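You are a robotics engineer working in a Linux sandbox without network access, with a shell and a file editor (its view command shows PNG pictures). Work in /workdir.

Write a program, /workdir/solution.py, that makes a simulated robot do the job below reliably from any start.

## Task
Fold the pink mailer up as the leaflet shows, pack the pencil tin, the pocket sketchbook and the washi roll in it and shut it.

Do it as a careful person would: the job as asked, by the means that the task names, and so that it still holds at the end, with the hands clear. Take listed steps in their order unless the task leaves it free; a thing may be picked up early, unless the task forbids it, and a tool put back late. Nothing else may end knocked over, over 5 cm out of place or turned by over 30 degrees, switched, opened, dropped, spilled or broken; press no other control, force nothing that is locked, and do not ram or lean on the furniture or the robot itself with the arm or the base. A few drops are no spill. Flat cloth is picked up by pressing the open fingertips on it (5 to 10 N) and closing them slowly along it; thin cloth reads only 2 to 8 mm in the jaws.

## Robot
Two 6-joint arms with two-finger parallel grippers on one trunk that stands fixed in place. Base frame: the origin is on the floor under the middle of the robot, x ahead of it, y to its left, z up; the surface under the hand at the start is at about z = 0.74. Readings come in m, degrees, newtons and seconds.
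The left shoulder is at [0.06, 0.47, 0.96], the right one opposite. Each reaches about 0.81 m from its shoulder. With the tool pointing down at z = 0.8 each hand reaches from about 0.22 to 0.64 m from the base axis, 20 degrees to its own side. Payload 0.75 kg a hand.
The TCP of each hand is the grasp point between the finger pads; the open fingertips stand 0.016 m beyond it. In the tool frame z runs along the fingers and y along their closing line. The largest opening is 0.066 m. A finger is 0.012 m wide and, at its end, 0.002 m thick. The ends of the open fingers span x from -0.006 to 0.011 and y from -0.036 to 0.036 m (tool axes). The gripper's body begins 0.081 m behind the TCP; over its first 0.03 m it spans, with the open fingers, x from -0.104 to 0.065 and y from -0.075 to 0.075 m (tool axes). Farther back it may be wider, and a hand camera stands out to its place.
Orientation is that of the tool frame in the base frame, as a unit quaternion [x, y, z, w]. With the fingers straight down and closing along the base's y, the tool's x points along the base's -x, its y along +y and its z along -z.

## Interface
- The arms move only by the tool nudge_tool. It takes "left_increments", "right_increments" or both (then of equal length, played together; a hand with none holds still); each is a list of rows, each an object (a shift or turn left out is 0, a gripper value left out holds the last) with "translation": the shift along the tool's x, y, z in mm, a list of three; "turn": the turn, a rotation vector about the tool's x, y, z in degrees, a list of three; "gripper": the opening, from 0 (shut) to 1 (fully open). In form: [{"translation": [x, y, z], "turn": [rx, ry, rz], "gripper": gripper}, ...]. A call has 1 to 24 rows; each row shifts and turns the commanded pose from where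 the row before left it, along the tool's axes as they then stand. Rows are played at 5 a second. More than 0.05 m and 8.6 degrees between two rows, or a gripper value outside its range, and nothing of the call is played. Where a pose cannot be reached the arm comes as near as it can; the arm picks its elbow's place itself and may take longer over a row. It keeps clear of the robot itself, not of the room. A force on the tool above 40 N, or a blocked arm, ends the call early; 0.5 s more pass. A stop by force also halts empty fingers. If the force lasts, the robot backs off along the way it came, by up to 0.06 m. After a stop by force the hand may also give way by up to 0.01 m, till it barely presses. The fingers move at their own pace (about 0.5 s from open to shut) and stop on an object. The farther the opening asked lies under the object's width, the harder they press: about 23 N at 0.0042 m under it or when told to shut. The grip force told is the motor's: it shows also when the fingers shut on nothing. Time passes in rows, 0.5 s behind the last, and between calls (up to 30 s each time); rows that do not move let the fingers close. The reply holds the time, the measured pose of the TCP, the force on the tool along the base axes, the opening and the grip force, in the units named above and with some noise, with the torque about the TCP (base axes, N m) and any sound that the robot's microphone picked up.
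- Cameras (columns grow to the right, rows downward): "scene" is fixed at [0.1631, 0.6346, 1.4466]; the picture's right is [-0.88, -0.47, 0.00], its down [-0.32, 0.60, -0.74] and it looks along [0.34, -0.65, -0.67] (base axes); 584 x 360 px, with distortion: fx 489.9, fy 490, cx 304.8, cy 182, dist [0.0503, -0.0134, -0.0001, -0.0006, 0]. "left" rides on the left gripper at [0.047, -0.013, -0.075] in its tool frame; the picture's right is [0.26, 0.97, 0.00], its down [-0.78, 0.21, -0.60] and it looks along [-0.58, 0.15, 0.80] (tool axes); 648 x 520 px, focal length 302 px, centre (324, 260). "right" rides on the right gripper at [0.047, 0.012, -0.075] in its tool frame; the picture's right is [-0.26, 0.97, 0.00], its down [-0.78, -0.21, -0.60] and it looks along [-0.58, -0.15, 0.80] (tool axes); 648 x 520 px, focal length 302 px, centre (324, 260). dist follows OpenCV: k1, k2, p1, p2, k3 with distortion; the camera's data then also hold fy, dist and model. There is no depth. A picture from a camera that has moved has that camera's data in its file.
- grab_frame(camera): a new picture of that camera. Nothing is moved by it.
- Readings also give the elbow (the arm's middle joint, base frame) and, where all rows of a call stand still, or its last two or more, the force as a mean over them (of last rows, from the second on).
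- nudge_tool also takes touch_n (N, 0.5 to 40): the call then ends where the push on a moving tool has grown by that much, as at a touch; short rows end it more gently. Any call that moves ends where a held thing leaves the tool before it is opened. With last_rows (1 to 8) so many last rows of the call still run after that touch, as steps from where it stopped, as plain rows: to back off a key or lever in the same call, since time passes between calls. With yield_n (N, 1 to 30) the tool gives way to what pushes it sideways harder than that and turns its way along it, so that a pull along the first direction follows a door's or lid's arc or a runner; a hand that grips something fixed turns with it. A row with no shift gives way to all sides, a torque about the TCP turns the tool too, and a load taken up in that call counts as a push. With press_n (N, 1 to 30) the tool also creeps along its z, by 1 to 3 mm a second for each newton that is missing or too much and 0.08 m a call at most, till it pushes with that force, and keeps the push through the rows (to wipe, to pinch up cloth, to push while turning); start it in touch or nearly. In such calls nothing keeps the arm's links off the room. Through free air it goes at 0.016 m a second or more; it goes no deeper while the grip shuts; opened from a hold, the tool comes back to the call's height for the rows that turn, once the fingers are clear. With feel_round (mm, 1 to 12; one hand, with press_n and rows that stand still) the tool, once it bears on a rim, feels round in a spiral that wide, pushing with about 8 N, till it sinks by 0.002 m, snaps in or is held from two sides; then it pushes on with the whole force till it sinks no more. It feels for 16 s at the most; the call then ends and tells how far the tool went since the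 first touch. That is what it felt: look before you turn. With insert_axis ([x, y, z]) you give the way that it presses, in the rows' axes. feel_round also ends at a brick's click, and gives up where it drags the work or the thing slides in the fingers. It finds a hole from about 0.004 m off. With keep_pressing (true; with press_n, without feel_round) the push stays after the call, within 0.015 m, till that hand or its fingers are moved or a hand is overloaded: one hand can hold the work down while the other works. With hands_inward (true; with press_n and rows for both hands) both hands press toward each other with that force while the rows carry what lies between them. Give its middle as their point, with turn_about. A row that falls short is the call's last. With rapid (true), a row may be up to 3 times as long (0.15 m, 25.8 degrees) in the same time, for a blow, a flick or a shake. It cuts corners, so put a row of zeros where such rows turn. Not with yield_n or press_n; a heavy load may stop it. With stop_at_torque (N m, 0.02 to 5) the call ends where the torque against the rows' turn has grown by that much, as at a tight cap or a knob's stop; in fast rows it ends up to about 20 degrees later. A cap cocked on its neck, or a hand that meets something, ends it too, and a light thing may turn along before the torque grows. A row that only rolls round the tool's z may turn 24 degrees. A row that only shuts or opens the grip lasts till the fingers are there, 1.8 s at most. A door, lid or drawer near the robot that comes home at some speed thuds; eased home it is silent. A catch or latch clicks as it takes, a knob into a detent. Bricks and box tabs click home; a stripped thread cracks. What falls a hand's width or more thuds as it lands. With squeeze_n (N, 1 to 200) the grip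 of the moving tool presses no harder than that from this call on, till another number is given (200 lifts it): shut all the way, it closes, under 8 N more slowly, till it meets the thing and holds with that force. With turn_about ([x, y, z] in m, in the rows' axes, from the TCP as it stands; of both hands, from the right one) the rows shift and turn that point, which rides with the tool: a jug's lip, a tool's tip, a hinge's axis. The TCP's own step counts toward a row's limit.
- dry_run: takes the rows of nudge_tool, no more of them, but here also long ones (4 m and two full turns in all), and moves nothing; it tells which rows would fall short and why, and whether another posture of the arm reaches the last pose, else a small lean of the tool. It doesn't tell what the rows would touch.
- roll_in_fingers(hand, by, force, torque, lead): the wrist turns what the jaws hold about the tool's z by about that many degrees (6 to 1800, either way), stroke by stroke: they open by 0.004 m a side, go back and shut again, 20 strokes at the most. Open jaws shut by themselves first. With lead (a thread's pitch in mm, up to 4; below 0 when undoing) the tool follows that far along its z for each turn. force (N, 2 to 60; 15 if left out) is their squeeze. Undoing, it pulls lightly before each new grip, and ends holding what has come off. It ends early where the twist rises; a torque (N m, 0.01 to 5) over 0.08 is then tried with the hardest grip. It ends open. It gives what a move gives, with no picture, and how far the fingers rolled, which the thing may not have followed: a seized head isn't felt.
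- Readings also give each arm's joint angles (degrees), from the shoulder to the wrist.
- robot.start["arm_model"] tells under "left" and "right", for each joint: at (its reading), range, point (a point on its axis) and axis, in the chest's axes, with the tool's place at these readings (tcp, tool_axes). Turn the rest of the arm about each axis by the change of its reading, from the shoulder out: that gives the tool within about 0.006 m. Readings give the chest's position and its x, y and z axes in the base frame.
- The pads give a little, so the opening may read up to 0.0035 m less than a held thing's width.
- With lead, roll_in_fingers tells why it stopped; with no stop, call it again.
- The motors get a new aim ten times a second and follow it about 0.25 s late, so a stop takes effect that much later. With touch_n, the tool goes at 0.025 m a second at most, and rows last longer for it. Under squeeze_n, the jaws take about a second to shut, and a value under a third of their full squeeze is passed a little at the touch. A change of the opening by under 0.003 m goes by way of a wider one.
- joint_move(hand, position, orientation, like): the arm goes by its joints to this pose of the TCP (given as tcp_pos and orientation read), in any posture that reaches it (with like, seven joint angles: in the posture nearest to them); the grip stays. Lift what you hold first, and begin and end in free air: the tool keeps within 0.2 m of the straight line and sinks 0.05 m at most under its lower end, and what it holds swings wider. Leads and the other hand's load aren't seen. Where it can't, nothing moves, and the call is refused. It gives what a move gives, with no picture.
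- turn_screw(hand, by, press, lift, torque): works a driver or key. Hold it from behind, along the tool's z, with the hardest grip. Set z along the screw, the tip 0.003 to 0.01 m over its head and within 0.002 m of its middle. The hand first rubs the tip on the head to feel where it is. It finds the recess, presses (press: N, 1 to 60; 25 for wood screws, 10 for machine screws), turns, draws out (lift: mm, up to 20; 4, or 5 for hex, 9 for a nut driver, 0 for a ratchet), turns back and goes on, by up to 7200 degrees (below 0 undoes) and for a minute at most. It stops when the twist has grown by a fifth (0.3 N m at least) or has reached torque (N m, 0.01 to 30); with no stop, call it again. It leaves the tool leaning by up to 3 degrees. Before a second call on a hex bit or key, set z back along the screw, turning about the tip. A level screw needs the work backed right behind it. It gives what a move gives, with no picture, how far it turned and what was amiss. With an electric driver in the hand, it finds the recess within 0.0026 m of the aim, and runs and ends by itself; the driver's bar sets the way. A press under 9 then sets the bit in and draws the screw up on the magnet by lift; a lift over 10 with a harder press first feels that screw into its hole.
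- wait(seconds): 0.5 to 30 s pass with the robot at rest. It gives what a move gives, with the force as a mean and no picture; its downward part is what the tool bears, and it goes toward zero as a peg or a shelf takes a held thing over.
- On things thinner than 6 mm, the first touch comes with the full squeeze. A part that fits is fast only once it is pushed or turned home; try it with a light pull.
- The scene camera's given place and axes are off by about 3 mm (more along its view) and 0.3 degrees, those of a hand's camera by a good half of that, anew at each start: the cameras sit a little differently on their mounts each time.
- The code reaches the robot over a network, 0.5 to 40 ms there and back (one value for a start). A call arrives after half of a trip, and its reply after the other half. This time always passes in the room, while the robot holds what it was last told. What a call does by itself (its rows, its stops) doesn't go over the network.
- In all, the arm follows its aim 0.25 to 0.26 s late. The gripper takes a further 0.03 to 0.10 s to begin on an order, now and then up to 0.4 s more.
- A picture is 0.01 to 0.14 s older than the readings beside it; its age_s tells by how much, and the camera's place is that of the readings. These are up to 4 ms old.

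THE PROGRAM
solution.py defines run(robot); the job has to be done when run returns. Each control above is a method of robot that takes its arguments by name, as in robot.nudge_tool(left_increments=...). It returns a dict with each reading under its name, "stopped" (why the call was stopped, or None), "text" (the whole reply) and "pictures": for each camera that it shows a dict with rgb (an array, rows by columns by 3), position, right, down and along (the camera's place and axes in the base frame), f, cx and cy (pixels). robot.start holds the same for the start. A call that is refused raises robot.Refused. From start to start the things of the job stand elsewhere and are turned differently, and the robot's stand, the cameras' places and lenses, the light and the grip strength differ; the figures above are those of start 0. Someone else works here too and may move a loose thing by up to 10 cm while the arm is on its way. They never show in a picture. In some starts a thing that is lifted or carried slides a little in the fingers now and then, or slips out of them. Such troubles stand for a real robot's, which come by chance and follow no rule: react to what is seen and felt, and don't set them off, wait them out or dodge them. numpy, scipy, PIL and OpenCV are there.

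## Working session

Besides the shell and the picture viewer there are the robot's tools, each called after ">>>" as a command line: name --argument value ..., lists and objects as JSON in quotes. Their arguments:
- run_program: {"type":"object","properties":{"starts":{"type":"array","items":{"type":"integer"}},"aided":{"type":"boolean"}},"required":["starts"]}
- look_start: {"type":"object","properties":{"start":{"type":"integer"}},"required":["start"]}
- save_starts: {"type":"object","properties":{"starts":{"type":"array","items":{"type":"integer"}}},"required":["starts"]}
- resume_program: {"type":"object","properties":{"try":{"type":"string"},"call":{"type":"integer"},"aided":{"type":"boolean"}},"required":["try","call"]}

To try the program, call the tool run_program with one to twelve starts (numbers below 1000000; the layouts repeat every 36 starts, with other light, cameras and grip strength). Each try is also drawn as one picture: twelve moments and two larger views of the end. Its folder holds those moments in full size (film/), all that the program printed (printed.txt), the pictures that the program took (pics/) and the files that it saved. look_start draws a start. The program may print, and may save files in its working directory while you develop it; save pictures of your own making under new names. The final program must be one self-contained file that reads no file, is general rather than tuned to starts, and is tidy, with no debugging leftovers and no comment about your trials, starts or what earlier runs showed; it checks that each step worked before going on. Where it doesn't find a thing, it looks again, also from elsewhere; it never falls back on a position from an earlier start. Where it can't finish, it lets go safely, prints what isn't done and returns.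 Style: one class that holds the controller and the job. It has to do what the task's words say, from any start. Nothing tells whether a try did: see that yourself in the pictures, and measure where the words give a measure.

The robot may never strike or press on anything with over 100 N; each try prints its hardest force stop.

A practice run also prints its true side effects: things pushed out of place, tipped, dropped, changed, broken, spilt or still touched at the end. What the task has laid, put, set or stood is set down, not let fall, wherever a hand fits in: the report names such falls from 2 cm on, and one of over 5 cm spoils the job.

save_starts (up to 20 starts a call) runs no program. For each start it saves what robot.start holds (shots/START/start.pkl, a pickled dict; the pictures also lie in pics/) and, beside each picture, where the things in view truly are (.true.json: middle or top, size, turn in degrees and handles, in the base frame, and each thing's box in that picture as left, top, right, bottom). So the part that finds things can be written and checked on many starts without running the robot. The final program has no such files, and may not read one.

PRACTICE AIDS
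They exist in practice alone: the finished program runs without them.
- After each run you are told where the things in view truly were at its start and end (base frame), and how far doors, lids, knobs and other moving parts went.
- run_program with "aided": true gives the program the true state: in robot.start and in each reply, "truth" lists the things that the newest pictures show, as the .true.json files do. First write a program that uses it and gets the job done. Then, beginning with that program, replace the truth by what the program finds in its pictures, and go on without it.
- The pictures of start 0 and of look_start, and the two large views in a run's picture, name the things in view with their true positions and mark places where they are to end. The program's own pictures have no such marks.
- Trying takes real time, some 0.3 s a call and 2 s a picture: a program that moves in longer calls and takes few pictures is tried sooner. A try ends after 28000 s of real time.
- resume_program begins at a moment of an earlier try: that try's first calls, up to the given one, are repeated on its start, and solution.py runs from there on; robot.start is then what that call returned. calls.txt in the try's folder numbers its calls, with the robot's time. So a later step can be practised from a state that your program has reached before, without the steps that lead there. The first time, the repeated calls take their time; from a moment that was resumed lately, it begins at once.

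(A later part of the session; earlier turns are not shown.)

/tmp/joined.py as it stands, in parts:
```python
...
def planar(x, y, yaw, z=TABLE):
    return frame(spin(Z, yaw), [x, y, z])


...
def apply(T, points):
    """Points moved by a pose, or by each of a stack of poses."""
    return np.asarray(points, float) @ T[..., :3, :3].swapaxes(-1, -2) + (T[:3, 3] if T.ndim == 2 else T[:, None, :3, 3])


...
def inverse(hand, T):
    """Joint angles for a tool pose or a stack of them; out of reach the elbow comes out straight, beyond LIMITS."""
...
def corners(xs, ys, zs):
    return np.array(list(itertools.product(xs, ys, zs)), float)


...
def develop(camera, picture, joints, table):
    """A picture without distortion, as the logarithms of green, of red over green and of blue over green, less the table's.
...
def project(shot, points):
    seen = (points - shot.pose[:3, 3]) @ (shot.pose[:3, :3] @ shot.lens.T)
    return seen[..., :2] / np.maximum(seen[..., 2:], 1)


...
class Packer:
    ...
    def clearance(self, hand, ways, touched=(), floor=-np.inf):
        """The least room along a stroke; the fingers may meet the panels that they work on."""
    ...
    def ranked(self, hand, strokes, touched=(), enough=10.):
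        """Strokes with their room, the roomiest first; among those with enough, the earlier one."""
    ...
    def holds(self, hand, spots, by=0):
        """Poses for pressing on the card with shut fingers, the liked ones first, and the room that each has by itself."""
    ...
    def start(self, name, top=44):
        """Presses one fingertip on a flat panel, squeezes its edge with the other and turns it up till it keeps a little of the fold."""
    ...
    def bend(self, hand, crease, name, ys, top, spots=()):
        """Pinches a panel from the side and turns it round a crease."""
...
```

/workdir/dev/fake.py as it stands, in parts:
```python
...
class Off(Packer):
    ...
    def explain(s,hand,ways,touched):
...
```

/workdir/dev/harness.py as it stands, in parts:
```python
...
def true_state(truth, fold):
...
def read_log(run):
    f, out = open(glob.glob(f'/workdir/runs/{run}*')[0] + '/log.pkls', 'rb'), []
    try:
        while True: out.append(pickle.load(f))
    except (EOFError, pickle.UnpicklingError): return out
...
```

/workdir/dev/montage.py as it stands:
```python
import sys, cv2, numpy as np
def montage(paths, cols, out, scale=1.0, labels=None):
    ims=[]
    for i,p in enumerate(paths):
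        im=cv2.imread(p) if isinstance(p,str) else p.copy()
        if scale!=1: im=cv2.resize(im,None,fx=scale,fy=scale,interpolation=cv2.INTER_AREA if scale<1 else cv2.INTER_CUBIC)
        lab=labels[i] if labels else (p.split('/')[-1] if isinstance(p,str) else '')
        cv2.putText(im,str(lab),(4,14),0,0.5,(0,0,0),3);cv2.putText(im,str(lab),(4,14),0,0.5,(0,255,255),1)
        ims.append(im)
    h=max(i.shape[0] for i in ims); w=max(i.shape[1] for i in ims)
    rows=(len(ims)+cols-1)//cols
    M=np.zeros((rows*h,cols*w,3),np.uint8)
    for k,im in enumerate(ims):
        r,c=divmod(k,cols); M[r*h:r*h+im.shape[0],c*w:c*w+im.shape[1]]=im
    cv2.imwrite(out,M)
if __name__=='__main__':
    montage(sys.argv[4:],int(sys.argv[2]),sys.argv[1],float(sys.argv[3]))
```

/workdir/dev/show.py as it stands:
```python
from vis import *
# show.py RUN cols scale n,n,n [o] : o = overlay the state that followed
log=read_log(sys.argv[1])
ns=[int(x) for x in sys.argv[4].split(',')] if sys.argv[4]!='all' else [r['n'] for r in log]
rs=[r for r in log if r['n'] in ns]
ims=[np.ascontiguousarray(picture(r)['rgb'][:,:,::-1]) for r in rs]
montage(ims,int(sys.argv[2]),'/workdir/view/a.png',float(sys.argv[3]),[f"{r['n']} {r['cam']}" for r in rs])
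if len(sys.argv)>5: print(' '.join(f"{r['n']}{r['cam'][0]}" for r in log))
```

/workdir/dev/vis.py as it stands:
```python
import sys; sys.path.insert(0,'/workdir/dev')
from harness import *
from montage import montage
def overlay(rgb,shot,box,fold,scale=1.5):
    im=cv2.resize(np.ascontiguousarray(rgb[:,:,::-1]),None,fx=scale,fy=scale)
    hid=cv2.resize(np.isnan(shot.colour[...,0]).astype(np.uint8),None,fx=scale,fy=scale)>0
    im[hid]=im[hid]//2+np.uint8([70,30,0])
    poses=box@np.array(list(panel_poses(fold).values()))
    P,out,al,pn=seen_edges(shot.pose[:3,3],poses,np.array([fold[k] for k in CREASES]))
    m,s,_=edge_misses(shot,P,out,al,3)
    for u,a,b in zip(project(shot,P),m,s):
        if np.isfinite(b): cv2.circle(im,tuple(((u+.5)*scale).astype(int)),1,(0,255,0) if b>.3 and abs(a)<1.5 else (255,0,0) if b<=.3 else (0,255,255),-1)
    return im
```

```bash
cd /workdir; for s in 0 13 11 28; do echo "== $s"; ./o 087_start$s | grep -v MARK | cut -c1-170; done
```

```text
== 0
27 calibrated 36.5 87 [-0.5 -0.2 0.3 2.3 -2.5 -5. ] [-1.1 -0.1 -0. 2.2 0.1 -0.5]
52 frame [3.5 -1.3] -0.5
52 survey 0.0 286.5 653.2 [598.4 358.7] -38.2
59 carried 20 59.9 [-0.3 -2.3 0.2]
66 LOOK 195/251 (432,-80,24) d(1,-2,0) FW=16 err 0.4 -0.2 0.2
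66 place [370. -110.]
66 slide right 4 5.3 {'front wall': (90.0)} [30.9 0. -95.1]
71 pinched 2.8 [-0.9 -0.8 0.7]
73 NOTE right hand out of reach, approached as far as the arm can: row 19 (row 19: joint 6 at its end (1 is at the shoulder); short by 0.005 m and 1.0 degrees)
77 NOTE right hand out of reach, approached as far as the arm can: row 5 (row 5: joint 6 at its end (1 is at the shoulder); short by 0.005 m and 6.0 degrees)
78 NOTE right hand out of reach, approached as far as the arm can: row 1 (row 1: joint 6 at its end (1 is at the shoulder); short by 0.001 m and 5.0 degrees)
79 NOTE right hand out of reach, approached as far as the arm can: row 1 (row 1: joint 6 at its end (1 is at the shoulder); short by 0.005 m and 5.0 degrees)
82 LOOK 743/867 (397,-96,-52) d(0,8,0) FW=44 err 0.2 1.0 0.1
82 slide right 3 0.0 {'front wall': (90.0)} [-53. 0. -84.8]
84 NOTE right hand out of reach, approached as far as the arm can: row 1 (row 1: joint 6 at its end (1 is at the shoulder); short by 0.009 m and 3.0 degrees)
85 NOTE right hand out of reach, approached as far as the arm can: row 1 (row 1: joint 6 at its end (1 is at the shoulder); short by 0.022 m and 1.0 degrees)
88 NOTE right hand out of reach, approached as far as the arm can: row 3 (row 3: joint 6 at its end (1 is at the shoulder); short by 0.012 m and 1.0 degrees)
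89 pinched 0.1 [52.1 27.9 61.6]
91 NOTE right hand out of reach, approached as far as the arm can: row 5 (row 5: joint 6 at its end (1 is at the shoulder); short by 0.004 m and 2.0 degrees)
93 NOTE left hand out of reach, approached as far as the arm can: row 11 (row 11: the arm would meet the other arm; short by 0.007 m and 1.0 degrees)
94 NOTE right hand out of reach, approached as far as the arm can: row 3 (row 3: joint 6 at its end (1 is at the shoulder); short by 0.009 m and 3.0 degrees)
97 LOOK 815/912 (397,-96,-52) d(3,29,19) FW=42 err 0.3 0.9 0.0
97 slide right 3 0.0 {'front wall': (90.0)} [-53. 0. -84.8]
103 STOP row 3 (right hand): the force on the tool passed its limit at 40 N (the re
103 TROUBLE stopped in row 3 (right hand): the force
110 LOOK 971/1048 (418,-99,-52) d(16,15,0) FW=40 err 0.3 0.9 0.3
110 slide right 3 0.0 {'front wall': (90.0)} [-53. 0. -84.8]
116 pinched 2.3 [2. 2.1 0.8]
119 NOTE right hand out of reach, approached as far as the arm can: row 2 (row 2: the arm would meet the robot's body; short by 0.018 m and 0.0 degrees)
124 LOOK 774/1003 (404,-68,-72) d(-23,45,-1) FW=46 err 0.0 0.4 -0.0
126 STOP row 2 (right hand): the force on the tool passed its limit at 52 N (the re
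126 TROUBLE stopped in row 2 (right hand): the force
133 LOOK 964/1098 (413,-64,-67) d(-1,10,5) RIW=-1 err -0.1 0.7 -0.2
140 carried 20 61.1 [3.9 0.2 0.6]
147 LOOK 964/1083 (413,-66,-67) d(2,-0,0) RIW=16 err -0.1 0.9 -0.1
156 carried 20 58.0 [0.5 -5.6 -1.1]
164 LOOK 973/1094 (415,-67,-65) d(2,1,2) LIW=11 err -0.0 0.8 0.0
173 carried 20 59.3 [1.5 -4.4 -0.2]
181 LOOK 962/1068 (418,-69,-63) d(3,1,2) LIW=20 err 0.3 0.7 -0.3
188 carried 20 49.1 [6.1 -3.1 -1.9]
196 LOOK 426/494 (414,-68,-62) d(-3,-3,1) RLW=9 err -0.9 -0.2 0.1
202 carried 20 47.4 [10.6 1.6 0.9]
209 LOOK 865/1008 (417,-69,-62) d(2,2,-0) RLW=13 err 0.2 0.8 -0.2
209 TROUBLE no room for the hands
214 LOOK 851/998 (417,-69,-62) d(0,0,0) BW=-1 L=1 err 0.3 0.9 -0.2
214 TROUBLE no room for the hands
219 LOOK 857/995 (417,-69,-62) d(-0,0,-0) BW=-1 L=1 err 0.2 1.0 -0.2
219 TROUBLE no room for the hands
224 LOOK 863/991 (417,-69,-62) d(-0,-0,0) BW=-1 L=1 err 0.2 0.9 -0.2
224 HALT folding the back wall: no room for the hands
== 13
37 calibrated 40.7 87 [-0.2 0.2 -0.4 -1.1 1.8 -3.6] [-0.1 -0. 0. 1.8 -1.2 4.2]
46 frame [0.5 5. ] 0.6
46 survey 0.0 232.7 624.3 [428.2 246.8] -90.0
53 carried 20 60.1 [-1.4 -1.7 -0.6]
62 LOOK 651/712 (397,-130,-8) d(1,-2,-0) FW=14 err 0.7 -1.0 -0.2
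62 place [340. -110.]
62 slide right 3 5.1 {'front wall': (42.0)} [-30.9 70.7 -63.6]
67 pinched 2.6 [0.5 0.6 -0.3]
76 LOOK 635/723 (367,-117,-48) d(-4,1,1) FW=17 err 0.3 -0.4 0.1
76 slide right 1 4.2 {'front wall': (90.0)} [-30.9 0. -95.1]
83 pinched 3.6 [-0.2 0.5 1.8]
91 LOOK 764/887 (355,-115,-54) d(-2,-1,1) FW=41 err 0.9 0.7 -0.1
91 slide right 1 5.1 {'front wall': (90.0)} [-53. 0. -84.8]
98 pinched 2.3 [0.1 3. -0.4]
106 LOOK 740/893 (351,-113,-59) d(-2,-1,1) FW=44 err 0.8 0.9 0.0
106 TROUBLE no flap to slide the mailer by
111 LOOK 753/907 (351,-113,-59) d(-0,-0,-0) FW=44 err 0.7 0.8 0.0
117 carried 20 60.8 [2.4 -0.1 -0.1]
124 LOOK 816/940 (350,-111,-60) d(-2,-0,-0) RIW=15 err 0.3 0.1 0.1
133 carried 20 57.4 [0.9 -5.1 -0.7]
141 LOOK 761/904 (354,-112,-58) d(3,3,2) LIW=10 err 0.3 0.6 -0.0
148 carried 20 56.4 [-0.4 -3.4 -0.8]
156 LOOK 785/897 (355,-111,-57) d(-0,1,1) LIW=20 err 0.5 0.7 -0.0
164 carried 20 49.7 [6.7 -3.8 -2.2]
171 LOOK 843/943 (353,-111,-57) d(-1,-1,-0) RLW=15 err 0.4 0.3 0.1
171 TROUBLE no room for the hands
176 LOOK 854/952 (353,-111,-57) d(0,-0,0) BW=-0 L=1 err 0.5 0.2 0.1
176 TROUBLE no room for the hands
181 LOOK 856/965 (353,-111,-57) d(0,0,-0) BW=-0 L=1 err 0.6 0.2 0.1
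181 TROUBLE no room for the hands
186 LOOK 841/938 (353,-111,-57) d(0,-0,0) BW=-0 L=1 err 0.6 0.1 0.1
186 HALT folding the back wall: no room for the hands
== 11
29 calibrated 68.1 87 [-0.1 -0.1 0.2 0. 1.7 -0.8] [-0.3 -0.2 0.1 1.6 0.9 1.2]
38 frame [-4. 1.9] 0.1
38 survey 0.0 229.0 644.6 [445.9 74.8] -94.5
46 carried 20 39.9 [-4.3 -2.8 -2.8]
53 LOOK 798/837 (361,-278,-105) d(1,0,-0) RIW=-0 err -0.1 -0.1 0.3
61 carried 20 39.7 [-2.1 -4.2 -2.3]
68 LOOK 789/835 (362,-278,-105) d(0,1,-0) RIW=-1 err -0.1 -0.5 0.1
76 carried 20 39.4 [-0.4 -2.7 -2.5]
83 LOOK 791/830 (362,-281,-106) d(3,1,-1) RIW=-1 err -0.0 -0.4 0.0
83 HALT folding the right inner wall: it did not hold
== 28
29 calibrated 31.5 87 [0.4 -0. 0.1 0.2 -1.5 0. ] [-0.6 0.2 -0.4 0.4 1.2 -0.5]
44 HALT the pencil tin was not found
```

```bash
cd /workdir/dev; cat fake.py; python - <<'E'
import pickle,glob
st=pickle.load(open('/workdir/shots/0/start.pkl','rb'))
for h in('left','right'):
    m=st['arm_model'][h]
    print(h,[(j['range']) for j in m['joints']] if 'joints' in m else m)
E
cd ..; ./o 087_start0 66 80 | cut -c1-200; ./o 087_start25 193 218 | cut -c1-170
```

```text
import sys; sys.path.insert(0,'/workdir/dev')
from harness import *
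class FakeRobot:
    def __init__(s,n=29):
        s.start=pickle.load(open(f'/workdir/shots/{n}/start.pkl','rb')); s.o={k:v for k,v in s.start.items() if k not in('pictures','truth','text')}; s.o['stopped']=None; s.o['text']=''; s.calls=0; s.rows=0
        s.T={h:frame(Rotation.from_quat(s.o[h+'_orientation']).as_matrix(),np.array(s.o[h+'_tcp_pos'])*1000) for h in HANDS}
    def nudge_tool(s,**a):
        s.calls+=1
        for h in HANDS:
            for r in a.get(h+'_increments',[]):
                s.rows+=1
                assert norm(r.get('translation',[0,0,0]))<=50 and norm(r.get('turn',[0,0,0]))<=8.6
                s.T[h]=s.T[h]@frame(spin(r.get('turn',[0,0,0]),1),r.get('translation',[0,0,0]))
                if 'gripper' in r: s.o[h+'_finger_gap']=max(r['gripper']*.066,.06*('squeeze_n' in a))
            q=inverse(h,s.T[h]); s.o[h+'_joint angles']=np.insert(q,2,0); s.o[h+'_tcp_pos']=s.T[h][:3,3]/1000; s.o[h+'_orientation']=Rotation.from_matrix(s.T[h][:3,:3]).as_quat()
        return dict(s.o)
    def wait(s,seconds): return dict(s.o)
class Off(Packer):
    quiet=('braced','lid','rolled','released','press','pinched','closed','carried','pressed','slid','travel','tool')
    def __init__(s,box,**fold):
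        super().__init__(FakeRobot()); s.box=box; s.t=time.time()
        s.bias={h:np.zeros(6) for h in HANDS}
        s.set(**fold)
    def set(s,**fold):
        for k in CREASES:
            if ab(k) in fold: s.fold[k]=float(fold[ab(k)])
    def say(s,*a):
        if isinstance(a[0],list): return
        if a[0]=='travel' and a[2]<5 or a[0] not in s.quiet: print(*[round(float(x),1) if isinstance(x,float) else x for x in a],f'({time.time()-s.t:.1f}s)'); s.t=time.time()
    def peek(s,*a): return ''
    def miss(s,h): return np.zeros(3)
    def explain(s,hand,ways,touched):
        out=[]
        for w in ways:
            fold={**s.fold,**w.fold}; P=panel_poses(fold); q=inverse(hand,s.box@w.pose)
            t=[(s.reach(hand,w.pose[None],w.gap)[0],'reach%s'%np.minimum(q-LIMITS[0],LIMITS[1]-q).argmin())]
            if s.holding==OTHER[hand]: t.append((hand_distance(w.pose,w.gap,s.arm_points(s.holding,s.here(s.holding)))-4,'hand'))
            for n in CREASES:
                c=apply(P[n],panel_points(n)); c=c[c[:,2]>5]
                t.append((hand_distance(w.pose,w.gap,c,BODY)-5,'B'+ab(n)))
                if n not in touched: t.append((hand_distance(w.pose,w.gap,c,FINGERS)+2,'F'+ab(n)))
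            out.append('%.0f:%s'%min(t))
        print('   ',' '.join(out),ways[1].pose[:3,2].round(2)*100,ways[-2].pose[:3,2].round(2)*100,ways[1].pose[:3,0].round(1))
    def roomiest(s,hand,strokes,touched):
        strokes=list(strokes)
        try: w=super().roomiest(hand,strokes,touched)
        except Halt:
            s.explain(hand,max(strokes,key=lambda k:s.clearance(hand,k,touched)),touched); raise
        if s.clearance(hand,w,touched)<3: s.explain(hand,w,touched)
        return w
left {'at': [37.94, -4.14, 0.0, 95.93, 0.11, 89.06, 37.73], 'range': [[-175.0, 175.0], [-104.0, 70.0], [0.0, 0.0], [2.0, 178.0], [-175.0, 175.0], [-105.0, 126.0], [-175.0, 175.0]], 'point': [[0.06, 0.47, -0.0481], [0.06, 0.47, 0.0], [0.06, 0.47, 0.0], [0.0898, 0.4468, 0.3035], [0.2474, 0.3239, 0.2973], [0.3263, 0.2624, 0.2941], [0.3249, 0.2632, 0.1894]], 'axis': [[0.0, 0.0, -1.0], [0.6148, 0.7887, 0.0], [0.0, 0.0, 0.0], [0.6148, 0.7887, 0.0], [-0.7883, 0.6145, 0.0312], [0.6147, 0.7887, -0.0019], [0.0128, -0.0076, 0.9999]], 'slides': [False, False, False, False, False, False, False], 'tcp': [0.3238, 0.264, 0.0944], 'tool_axes': [[-0.9999, 0.0027, 0.012], [0.0028, 1.0, 0.0076], [-0.012, 0.0076, -0.9999]]}
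right {'at': [54.33, 27.59, 0.0, 61.72, -0.01, 91.73, 54.05], 'range': [[-175.0, 175.0], [-104.0, 70.0], [0.0, 0.0], [2.0, 178.0], [-175.0, 175.0], [-105.0, 126.0], [-175.0, 175.0]], 'point': [[0.06, -0.47, -0.048], [0.06, -0.47, 0.0], [0.06, -0.47, 0.0], [0.1718, -0.3142, 0.2383], [0.2884, -0.1518, 0.2407], [0.3467, -0.0705, 0.2419], [0.3456, -0.0721, 0.1372]], 'axis': [[0.0, 0.0, 1.0], [-0.8124, 0.5831, 0.0], [0.0, 0.0, 0.0], [-0.8124, 0.5831, 0.0], [0.5831, 0.8123, 0.012], [-0.8124, 0.5831, -0.0001], [-0.0106, -0.0149, -0.9998]], 'slides': [False, False, False, False, False, False, False], 'tcp': [0.3447, -0.0735, 0.0422], 'tool_axes': [[-0.9999, -0.0041, 0.0098], [-0.0042, 0.9999, -0.0149], [-0.0098, -0.0149, -0.9998]]}
66 LOOK 195/251 (432,-80,24) d(1,-2,0) FW=16 err 0.4 -0.2 0.2
66 place [370. -110.]
66 MARK 97s
66 slide right 4 5.3 {'front wall': (90.0)} [30.9 0. -95.1]
66 travel left 33 14 1
67 . l 2 F [3.5 -2.4 0.7] ask [0. 0. 0.] tip [69.3 419. 263.7] miss [1.4 0.7 -0.3] gap 65.8 bias [0.1 0.1 -0. ]
67 travel right 34 14 10
68 . r 13 F [-5.2 -0.8 1.9] ask [0. 0. 0.] tip [36.7 -120.1 70.2] miss [1.4 0. -0.7] gap 30.2 bias [-0.1 -0. -0. ]
69 . r 2 F [-5.4 -2. 2.1] ask [0. 0. 0.] tip [35.1 -120.4 27.1] miss [-0.2 -0.3 1.2] gap 30.2 bias [-0.1 -0. 0. ]
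70 . r 3 F [1. 0.4 2. ] ask [0. 0. 0.] tip [34.7 -91.5 17.4] miss [-0.6 -1.4 -0. ] gap 30.2 bias [-0.1 -0. 0. ]
71 . r 7 F [5.6 1.6 -2.6] ask [0. 0. 0.] tip [34.4 -86.8 35.3] miss [-0.9 -0.8 0.7] gap 2.8 bias [-0.1 -0. 0. ]
71 pinched 2.8 [-0.9 -0.8 0.7]
72 . r 22 F [3.6 4.8 -2.1] ask [0. 0. 0.] tip [-84.7 -48. 53. ] miss [2.3 0.4 3. ] gap 2.6 bias [-0.1 -0. 0. ]
73 NOTE right hand out of reach, approached as far as the arm can: row 19 (row 19: joint 6 at its end (1 is at the shoulder); short by 0.005 m and 1.0 degrees)
73 . r 24 F [2.4 3.3 -2.9] ask [0. 0. 0.] tip [35.3 -69.7 43.1] miss [-0. 15.5 9.7] gap 2.7 bias [-0.1 -0. 0. ]
74 . r 3 F [1.8 0.6 -2.7] ask [0. 0. 0.] tip [34.4 -71. 42.1] miss [-0.9 14.2 8.6] gap 29.4 bias [-0.1 -0. 0. ]
75 . r 4 F [-1.3 -0.5 -2.9] ask [0. 0. 0.] tip [29.7 -69.3 117.3] miss [-5.6 37.9 16.7] gap 29.4 bias [-0.1 -0. 0. ]
75 travel left 35 14 11
76 . l 12 F [-2.6 5.9 -0.8] ask [0. 0. 0.] tip [-103.1 28.5 220.7] miss [0.1 -2. -4. ] gap 65.8 bias [0.1 0.1 -0. ]
76 travel right 30 14 21
77 NOTE right hand out of reach, approached as far as the arm can: row 5 (row 5: joint 6 at its end (1 is at the shoulder); short by 0.005 m and 6.0 degrees)
77 . r 24 F [-2.1 -4.3 0.1] ask [0. 0. 0.] tip [64.5 -67. 120.1] miss [-61. -35.3 -80.2] gap 29.4 bias [-0.1 -0. 0. ]
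78 NOTE right hand out of reach, approached as far as the arm can: row 1 (row 1: joint 6 at its end (1 is at the shoulder); short by 0.001 m and 5.0 degrees)
78 . r 24 F [-1.9 -4.5 -0.3] ask [0. 0. 0.] tip [65.2 -66.6 121.2] miss [-60.3 -34.9 -79.1] gap 43.7 bias [-0.1 -0. 0. ]
79 NOTE right hand out of reach, approached as far as the arm can: row 1 (row 1: joint 6 at its end (1 is at the shoulder); short by 0.005 m and 5.0 degrees)
79 . r 16 F [-3. -3.3 -0.1] ask [0. 0. 0.] tip [65.4 -66. 122.2] miss [-60.1 -34.3 -78.1] gap 57.3 bias [-0.1 -0. 0. ]
193 LOOK 1036/1086 (374,-106,-90) d(-0,0,-0) BW=66 L=2 RLW=13 err -0.8 0.3 0.5
193 MARK STAGE fold the ears in 306s
193 MARK folding the left front ear 306s
193 hold 6 [10. 0. 4.9] [-40.7 0. -91.4]
193 tool [65.7 29.3 -69.5]
193 travel right 15 14 19
194 . r 20 F [-3.7 -2.4 1.2] ask [0. 0. 0.] tip [25.4 0.1 75.9] miss [-0.2 0.1 -2.4] gap 0.0 bias [-0. -0.1 -0. ]
195 . r 3 F [-2.6 -2.7 1.9] ask [0. 0. 0.] tip [12.6 1.3 13.7] miss [0.6 1.3 -1. ] gap 0.0 bias [-0. -0.2 -0. ]
196 . r 4 F [-4.1 -4.1 18.7] ask [0. 0. -8.] tip [10.3 2. 5.7] miss [0.3 2. 0.7] gap 0.0 bias [-0. -0.2 -0. ]
197 . r 1 F [-2.9 -4.7 27.7] ask [0. 0. -21.4] tip [10.3 2.1 5.7] miss [0.3 2.1 0.8] gap 0.0 bias [-0. -0.2 -0. ]
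197 travel left 0 -2 25
198 . l 24 F [0.6 -0.8 1.4] ask [0. 0. 0.] tip [-40.2 -172.6 145.6] miss [97.6 -89.8 114.5] gap 34.2 bias [0. -0.2 0.1]
199 . l 24 F [0. 0.8 1.3] ask [0. 0. 0.] tip [-120.4 -86.2 44. ] miss [17.4 -3.4 12.9] gap 2.1 bias [0. -0.2 0.1]
200 . l 3 F [0.4 -0.6 1.5] ask [0. 0. 0.] tip [-138.6 -82. 30.3] miss [-0.8 0.8 -0.8] gap 0.1 bias [0. -0.2 0.1]
201 . l 2 F [-1.1 2.6 2.1] ask [0. 0. 0.] tip [-115.2 -71.5 8.5] miss [-0.5 1.1 1.7] gap 0.1 bias [0.1 -0.2 0.1]
202 . l 1 F [-0.5 3.1 3. ] ask [0. 0. 0.] tip [-114.1 -71.8 6.7] miss [0.7 0.8 -0.1] gap 0.1 bias [0.1 -0.2 0.1]
203 . l 24 F [-1.7 3.4 2.2] ask [-2.1 -0.6 -0.7] tip [-48.4 -52.7 28.9] miss [4.3 -7.1 -0.3] gap 0.1 bias [0.1 -0.2 0.1]
203 pressed [4.3 -7.1 -0.3] [0. 2.4 0.7]
204 . l 8 F [3. -3.6 -3.8] ask [0. 0. 0.] tip [-112.1 -30.1 56.3] miss [1.2 0.6 -1. ] gap 0.1 bias [0.1 -0.2 0.1]
205 . r 3 F [2.9 3.7 -3.1] ask [0. 0. 0.] tip [7.7 5. 17.9] miss [-2.3 2.6 2.3] gap 0.0 bias [-0. -0.2 -0. ]
206 . r 3 F [2.7 2.8 -3. ] ask [0. 0. 0.] tip [25.2 1.6 79.5] miss [-0.7 -0.5 0.6] gap 0.0 bias [-0. -0.2 -0. ]
206 travel left 31 14 6
207 . l 7 F [0.3 0. -2.8] ask [0. 0. 0.] tip [-115.9 -5. 215.9] miss [-0.6 1.4 1. ] gap 65.8 bias [0.1 -0.2 0.1]
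207 travel right 19 14 6
208 . r 7 F [4.6 1.6 -0.9] ask [0. 0. 0.] tip [130.7 7.4 204.1] miss [0.2 0.4 -0.5] gap 66.0 bias [-0. -0.2 -0. ]
211 LOOK 1042/1095 (375,-104,-90) d(-1,1,0) FW=58 LFE=86 err -0.7 -0.1 0.6
211 MARK folding the right front ear 340s
211 hold 6 [-10. 0. 5.2] [39.3 10.5 -91.4]
211 tool [-58.2 42.3 -69.5]
211 travel left 26 14 16
212 . l 17 F [-3.3 6. 0. ] ask [0. 0. 0.] tip [-24.1 -3.3 82.4] miss [1. 0.8 3.9] gap 0.5 bias [0.1 -0.2 0.1]
213 . l 3 F [-4. 5.7 1.7] ask [0. 0. 0.] tip [-11.7 0.8 17.9] miss [0.3 1.4 2.9] gap 0.5 bias [0.1 -0.2 0.1]
214 . l 4 F [-3.2 7.1 10.5] ask [0. 0. -8.] tip [-10.8 1.7 3.7] miss [-0.8 1.7 -1.5] gap 0.5 bias [0.1 -0.2 0.1]
215 . l 1 F [5.4 -7.3 24. ] ask [0. 0. -22.] tip [-10.6 1.5 3.4] miss [-0.6 1.5 -1.8] gap 0.5 bias [0.1 -0.2 0.1]
215 travel right 0 -1 31
216 . r 24 F [0.7 0.2 1.9] ask [0. 0. 0.] tip [116.8 -81.7 106.8] miss [-18.4 11.1 84. ] gap 10.2 bias [-0. -0.2 -0. ]
217 . r 8 F [-0.9 -1.1 3. ] ask [0. 0. 0.] tip [135.4 -92.4 19.7] miss [0.2 0.4 -3. ] gap 0.2 bias [-0. -0.2 -0. ]
218 STOP row 2 (right hand): the force on the tool passed its limit at 40 N (the re
218 . r 2 F [-0.6 -1.4 2.6] ask [0. 0. 0.] tip [120.3 -83.7 6.6] miss [5.5 -5.6 8.2] gap 0.2 bias [-0. -0.3 0. ]
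218 TROUBLE stopped in row 2 (right hand): the force
```

```bash
cd /workdir/dev; python - <<'E'
from harness import *
log=read_log('087_start0')
for e in log:
    if 60<e['n']<125 and e['cam']=='right': print(e['n'],np.array(e['now']['right_joint angles']), np.array(e['now']['right_tcp_pos'])*1000, inverse('right',e['state']['goal']['right']))
E
sed -n 70,76p ../runs/087_start0/calls.txt | cut -c1-300; python show.py 087_start0 3 0.7 64,65,66,80,81,82
```

```text
66 [ 28.5 -10.1   0.  108.8  -2.1  81.1  27.8] [ 329.8 -331.9 1020.7] [ 27.4  -9.9 108.7  -0.   81.2  27.4]
82 [ 56.7  13.1   0.  118.6 -50.7  42.1 175.3] [ 368.8 -189.2  877.6] [12.3 22.2 94.6 51.2 74.6 47.8]
97 [ 46.8  30.7   0.   76.9 -25.   61.3 175. ] [ 479.4 -131.5  916.6] [ 14.3  10.7 108.5  51.   62.1 102.1]
110 [16.5 32.2  0.  75.3 40.5 87.1 15.2] [ 464.5 -214.6  944.3] [15.4 31.8 75.1 43.3 86.9 14.4]
124 [ 15.1  21.5   0.  109.4  51.   60.8   9.3] [ 405.  -236.4  874.4] [ 13.9  10.6 108.9  49.8  66.7  16.4]
70 132.1 s nudge_tool
71 134.1 s nudge_tool
72 139.1 s nudge_tool
73 143.4 s nudge_tool
74 144.6 s nudge_tool
75 145.9 s nudge_tool
76 148.9 s nudge_tool
```

```bash
cd /workdir/dev; cat > t1.py <<'E'
from fake import *
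class G(Off):
    def travel(s,hand,to): s.goal[hand]=s.box@to.pose; s.gap[hand]=to.gap
    def move(s,paths,*a,**k):
        for h,w in paths.items(): s.goal[h]=s.box@w[-1].pose; s.gap[h]=w[-1].gap
    def settle(s,*a): pass
    def plan(s,hand,strokes,spots,touched=()):
        strokes=list(strokes)
        r=s.ranked(hand,strokes,touched)
        print(hand,'stroke rooms',[round(x[0]) for x in r])
        if r: s.explain(hand,r[0][1],touched)
        else: s.explain(hand,max(strokes,key=lambda k:s.clearance(hand,k,touched)),touched)
        P,room=s.holds(OTHER[hand],spots); print(' holds',len(P),room.max(initial=-99))
        return super().plan(hand,strokes,spots,touched)
for p in (376,-123,-89),(353,-176,-90),(370,-220,-90):
  for hand in HANDS:
    s=G(planar(*p),LIW=12,RIW=18,RLW=18,BW=41,L=2,FW=72)
    try: s.bend(hand,'back wall','lid',(175,190),142,[(-138*SIDE[hand],-10),(-138*SIDE[hand],5)])
    except Halt as e: print(e)
E
python t1.py
```

```text
left stroke rooms []
    5:reach1 1:reach1 -10:reach1 -10:reach1 -0:reach1 7:reach1 7:BLLW 7:BLLW 7:BLLW 7:BLLW 4:BLIW -3:BLIW -8:BLIW -8:BLIW 1:BLIW 7:BLLW 7:BLLW 7:BLLW 7:BLLW 24:reach1 [ 98. -15. -14.] [ 98.  -5. -20.] [0.2 0.7 0.7]
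 holds 1188 10.0
no room for the hands
right stroke rooms [0, -1, -7]
    0:reach4 5:reach4 7:reach1 4:FTF 4:FTF 4:FTF 4:FTF 4:FTF 4:FTF 4:FTF 4:FTF 4:FTF 4:FTF 4:FTF 4:FTF 4:FTF 4:FTF 4:FTF 18:BRLW 20:reach4 [-91. -30. -28.] [-91. -11. -39.] [-0.4  0.7  0.6]
 holds 1112 10.0
plan right 0.1 hold [-138.  -10.    5.] [ 40.7   0.  -91.4] (0.8s)
bent 66.0 [0. 0. 0.] (0.0s)
left stroke rooms []
    -9:reach1 -9:reach1 -14:reach1 -14:reach1 -5:reach1 1:reach1 6:reach1 7:BLIW 5:BLIW 2:BLIW -3:BLIW -7:BLIW -13:BLIW -13:BLIW -6:BLIW 2:BLIW 6:BLIW 5:reach1 5:reach1 10:reach1 [100.   0.   0.] [100.   0.   0.] [0.  0.7 0.7]
 holds 1168 10.0
no room for the hands
right stroke rooms [-1, -1, -7]
    -1:reach4 4:reach4 13:reach4 4:FTF 4:FTF 4:FTF 4:FTF 4:FTF 4:FTF 4:FTF 4:FTF 4:FTF 4:FTF 4:FTF 4:FTF 4:FTF 4:FTF 4:FTF 18:BRLW 17:reach4 [-91. -30. -28.] [-91. -11. -39.] [-0.4  0.7  0.6]
 holds 1029 10.0
plan right -1.2 hold [-138.  -10.    5.] [ 40.7   0.  -91.4] (0.8s)
bent 66.0 [0. 0. 0.] (0.0s)
left stroke rooms []
    -19:reach1 -19:reach1 -25:reach2 -25:reach2 -25:reach2 -15:reach1 -6:reach1 -5:BLIW -6:BLIW -8:BLIW -11:BLIW -15:BLIW -19:reach1 -19:reach1 -13:BLIW -8:BLIW -6:BLIW -7:reach1 -7:reach1 -4:reach1 [100.   0.   0.] [100.   0.   0.] [0.  0.7 0.7]
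 holds 1198 10.0
no room for the hands
right stroke rooms [-6, -7, -8]
    -6:reach4 -1:reach4 9:reach4 9:reach4 12:BRLW 12:BRLW 12:BRLW 12:BRLW 12:BRLW 12:BRLW 12:BRLW 7:BRIW -1:BRIW -1:BRIW 12:BRLW 12:BRLW 12:BRLW 12:BRLW 12:BRLW 13:reach4 [-91. -30. -28.] [-91. -11. -39.] [-0.4  0.7  0.6]
 holds 754 10.0
plan right -5.8 hold [-138.   -10.     5.3] [ 40.7   0.  -91.4] (0.8s)
bent 66.0 [0. 0. 0.] (0.0s)
```

```bash
cd /workdir/dev; cat vis.py; python - <<'E'
from vis import *
ims=[];ls=[]
for n in (3,8,14,1,34,31,12,11,28):
    st=pickle.load(open(f'/workdir/shots/{n}/start.pkl','rb'))
    ims.append(np.ascontiguousarray(st['pictures']['scene']['rgb'][:,:,::-1])); ls.append(str(n))
montage(ims,3,'/workdir/view/a.png',1.0,ls)
E
```

```text
import sys; sys.path.insert(0,'/workdir/dev')
from harness import *
from montage import montage
def overlay(rgb,shot,box,fold,scale=1.5):
    im=cv2.resize(np.ascontiguousarray(rgb[:,:,::-1]),None,fx=scale,fy=scale)
    hid=cv2.resize(np.isnan(shot.colour[...,0]).astype(np.uint8),None,fx=scale,fy=scale)>0
    im[hid]=im[hid]//2+np.uint8([70,30,0])
    poses=box@np.array(list(panel_poses(fold).values()))
    P,out,al,pn=seen_edges(shot.pose[:3,3],poses,np.array([fold[k] for k in CREASES]))
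    m,s,_=edge_misses(shot,P,out,al,3)
    for u,a,b in zip(project(shot,P),m,s):
        if np.isfinite(b): cv2.circle(im,tuple(((u+.5)*scale).astype(int)),1,(0,255,0) if b>.3 and abs(a)<1.5 else (255,0,0) if b<=.3 else (0,255,255),-1)
    return im
```

View /workdir/view/a.png

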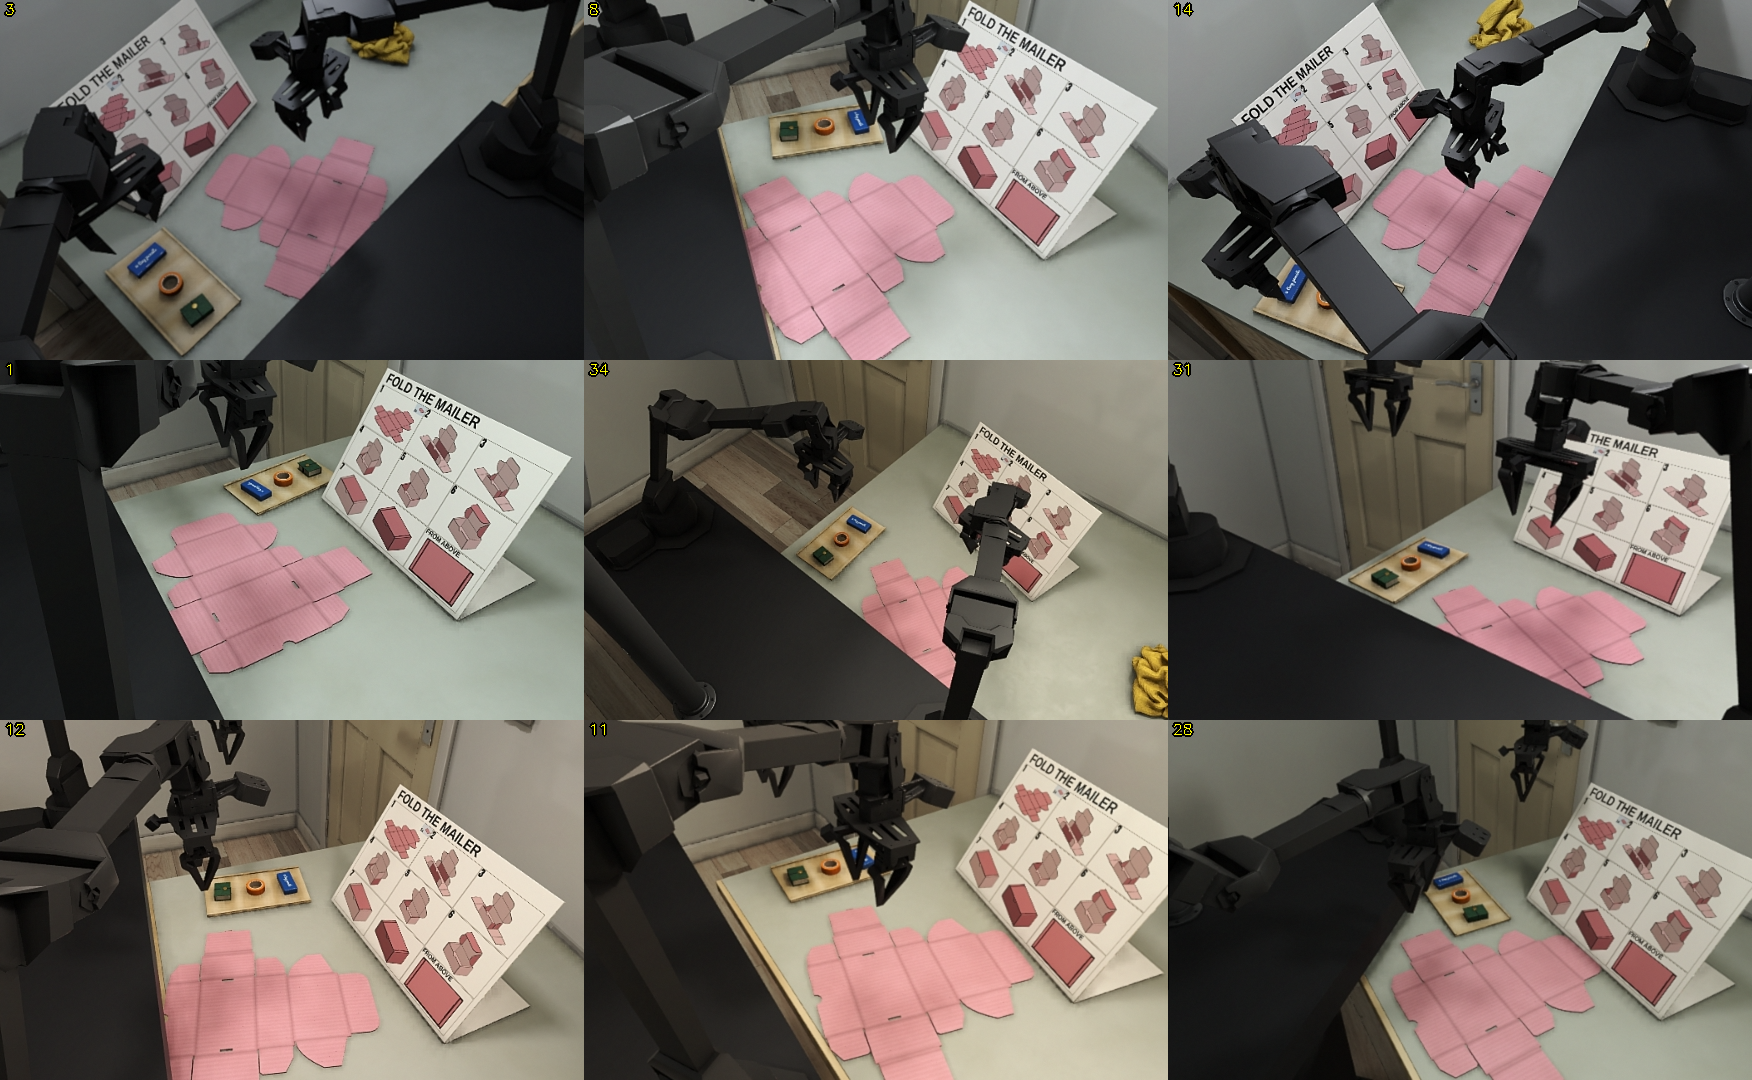

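```bash
cd /workdir/dev; python - <<'E'
from vis import *
names=set()
for n in range(36):
    t=pickle.load(open(f'/workdir/shots/{n}/truth.pkl','rb'))
    if n==0: print(type(t), list(t)[:3] if isinstance(t,dict) else t[0])
    names|=set(t) if isinstance(t,dict) else {x['name'] for x in t}
print([n for n in names if 'mailer' not in n])
E
ls /workdir/dev /workdir/view
```

```text
<class 'dict'> ['pink mailer', 'pencil tin', 'pink mailer inside']
['order board', 'pocket sketchbook', 'washi roll', 'pencil tin']
/workdir/dev:
__pycache__
box.py
coll.py
diag.py
fake.py
feas.py
harness.py
kin.py
lib.py
log.pkls
model.py
montage.py
out.txt
runs
sheet.py
show.py
t1.py
t10.py
t11.py
t12.py
t2.py
t20.py
t21.py
t22.py
t23.py
t24.py
t25.py
t26.py
t27.py
t28.py
t29.py
t2b.py
t3.py
t30.py
t31.py
t32.py
t33.py
t34.py
t35.py
t36.py
t37.py
t38.py
t4.py
t5.py
t6.py
t7.py
t8.py
t9.py
tab.py
tr.py
util.py
vis.py

/workdir/view:
a.png
b.png
b20.png
b25.png
lay0.png
lay1.png
lay2.png
rect.png
```

```bash
cd /workdir/dev; cat > t1.py <<'E'
from vis import *
ims=[];ls=[]
G=corners(np.arange(900,150,-3.),np.arange(450,-500,-3.),[TABLE]).reshape(250,317,3)
for n in range(0,36):
    st=pickle.load(open(f'/workdir/shots/{n}/start.pkl','rb')); t=pickle.load(open(f'/workdir/shots/{n}/truth.pkl','rb'))
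    t={k.replace('pink mailer ',''):v for k,v in t.items()}
    _,box=true_state(t,dict.fromkeys(CREASES,0.))
    p=st['pictures']['scene']; sh=develop('scene',p,None,[5.2,0,-.09])
    rgb=cv2.undistort(p['rgb'],sh.lens,np.array(p['dist']))
    im=cv2.remap(rgb,np.float32(project(sh,G)),None,cv2.INTER_LINEAR)[:,:,::-1].copy()
    r=apply(box,EDGE_POINT)[:,0].max()
    for k in (0,50,100): cv2.line(im,(0,int((900-r-k)/3)),(317,int((900-r-k)/3)),(0,0,255) if k==0 else (255,0,0),1)
    ims.append(im[:170]); ls.append(f'{n} {r:.0f}')
montage(ims,6,'/workdir/view/a.png',1.0,ls)
E
python t1.py
```

```text
(no output)
```

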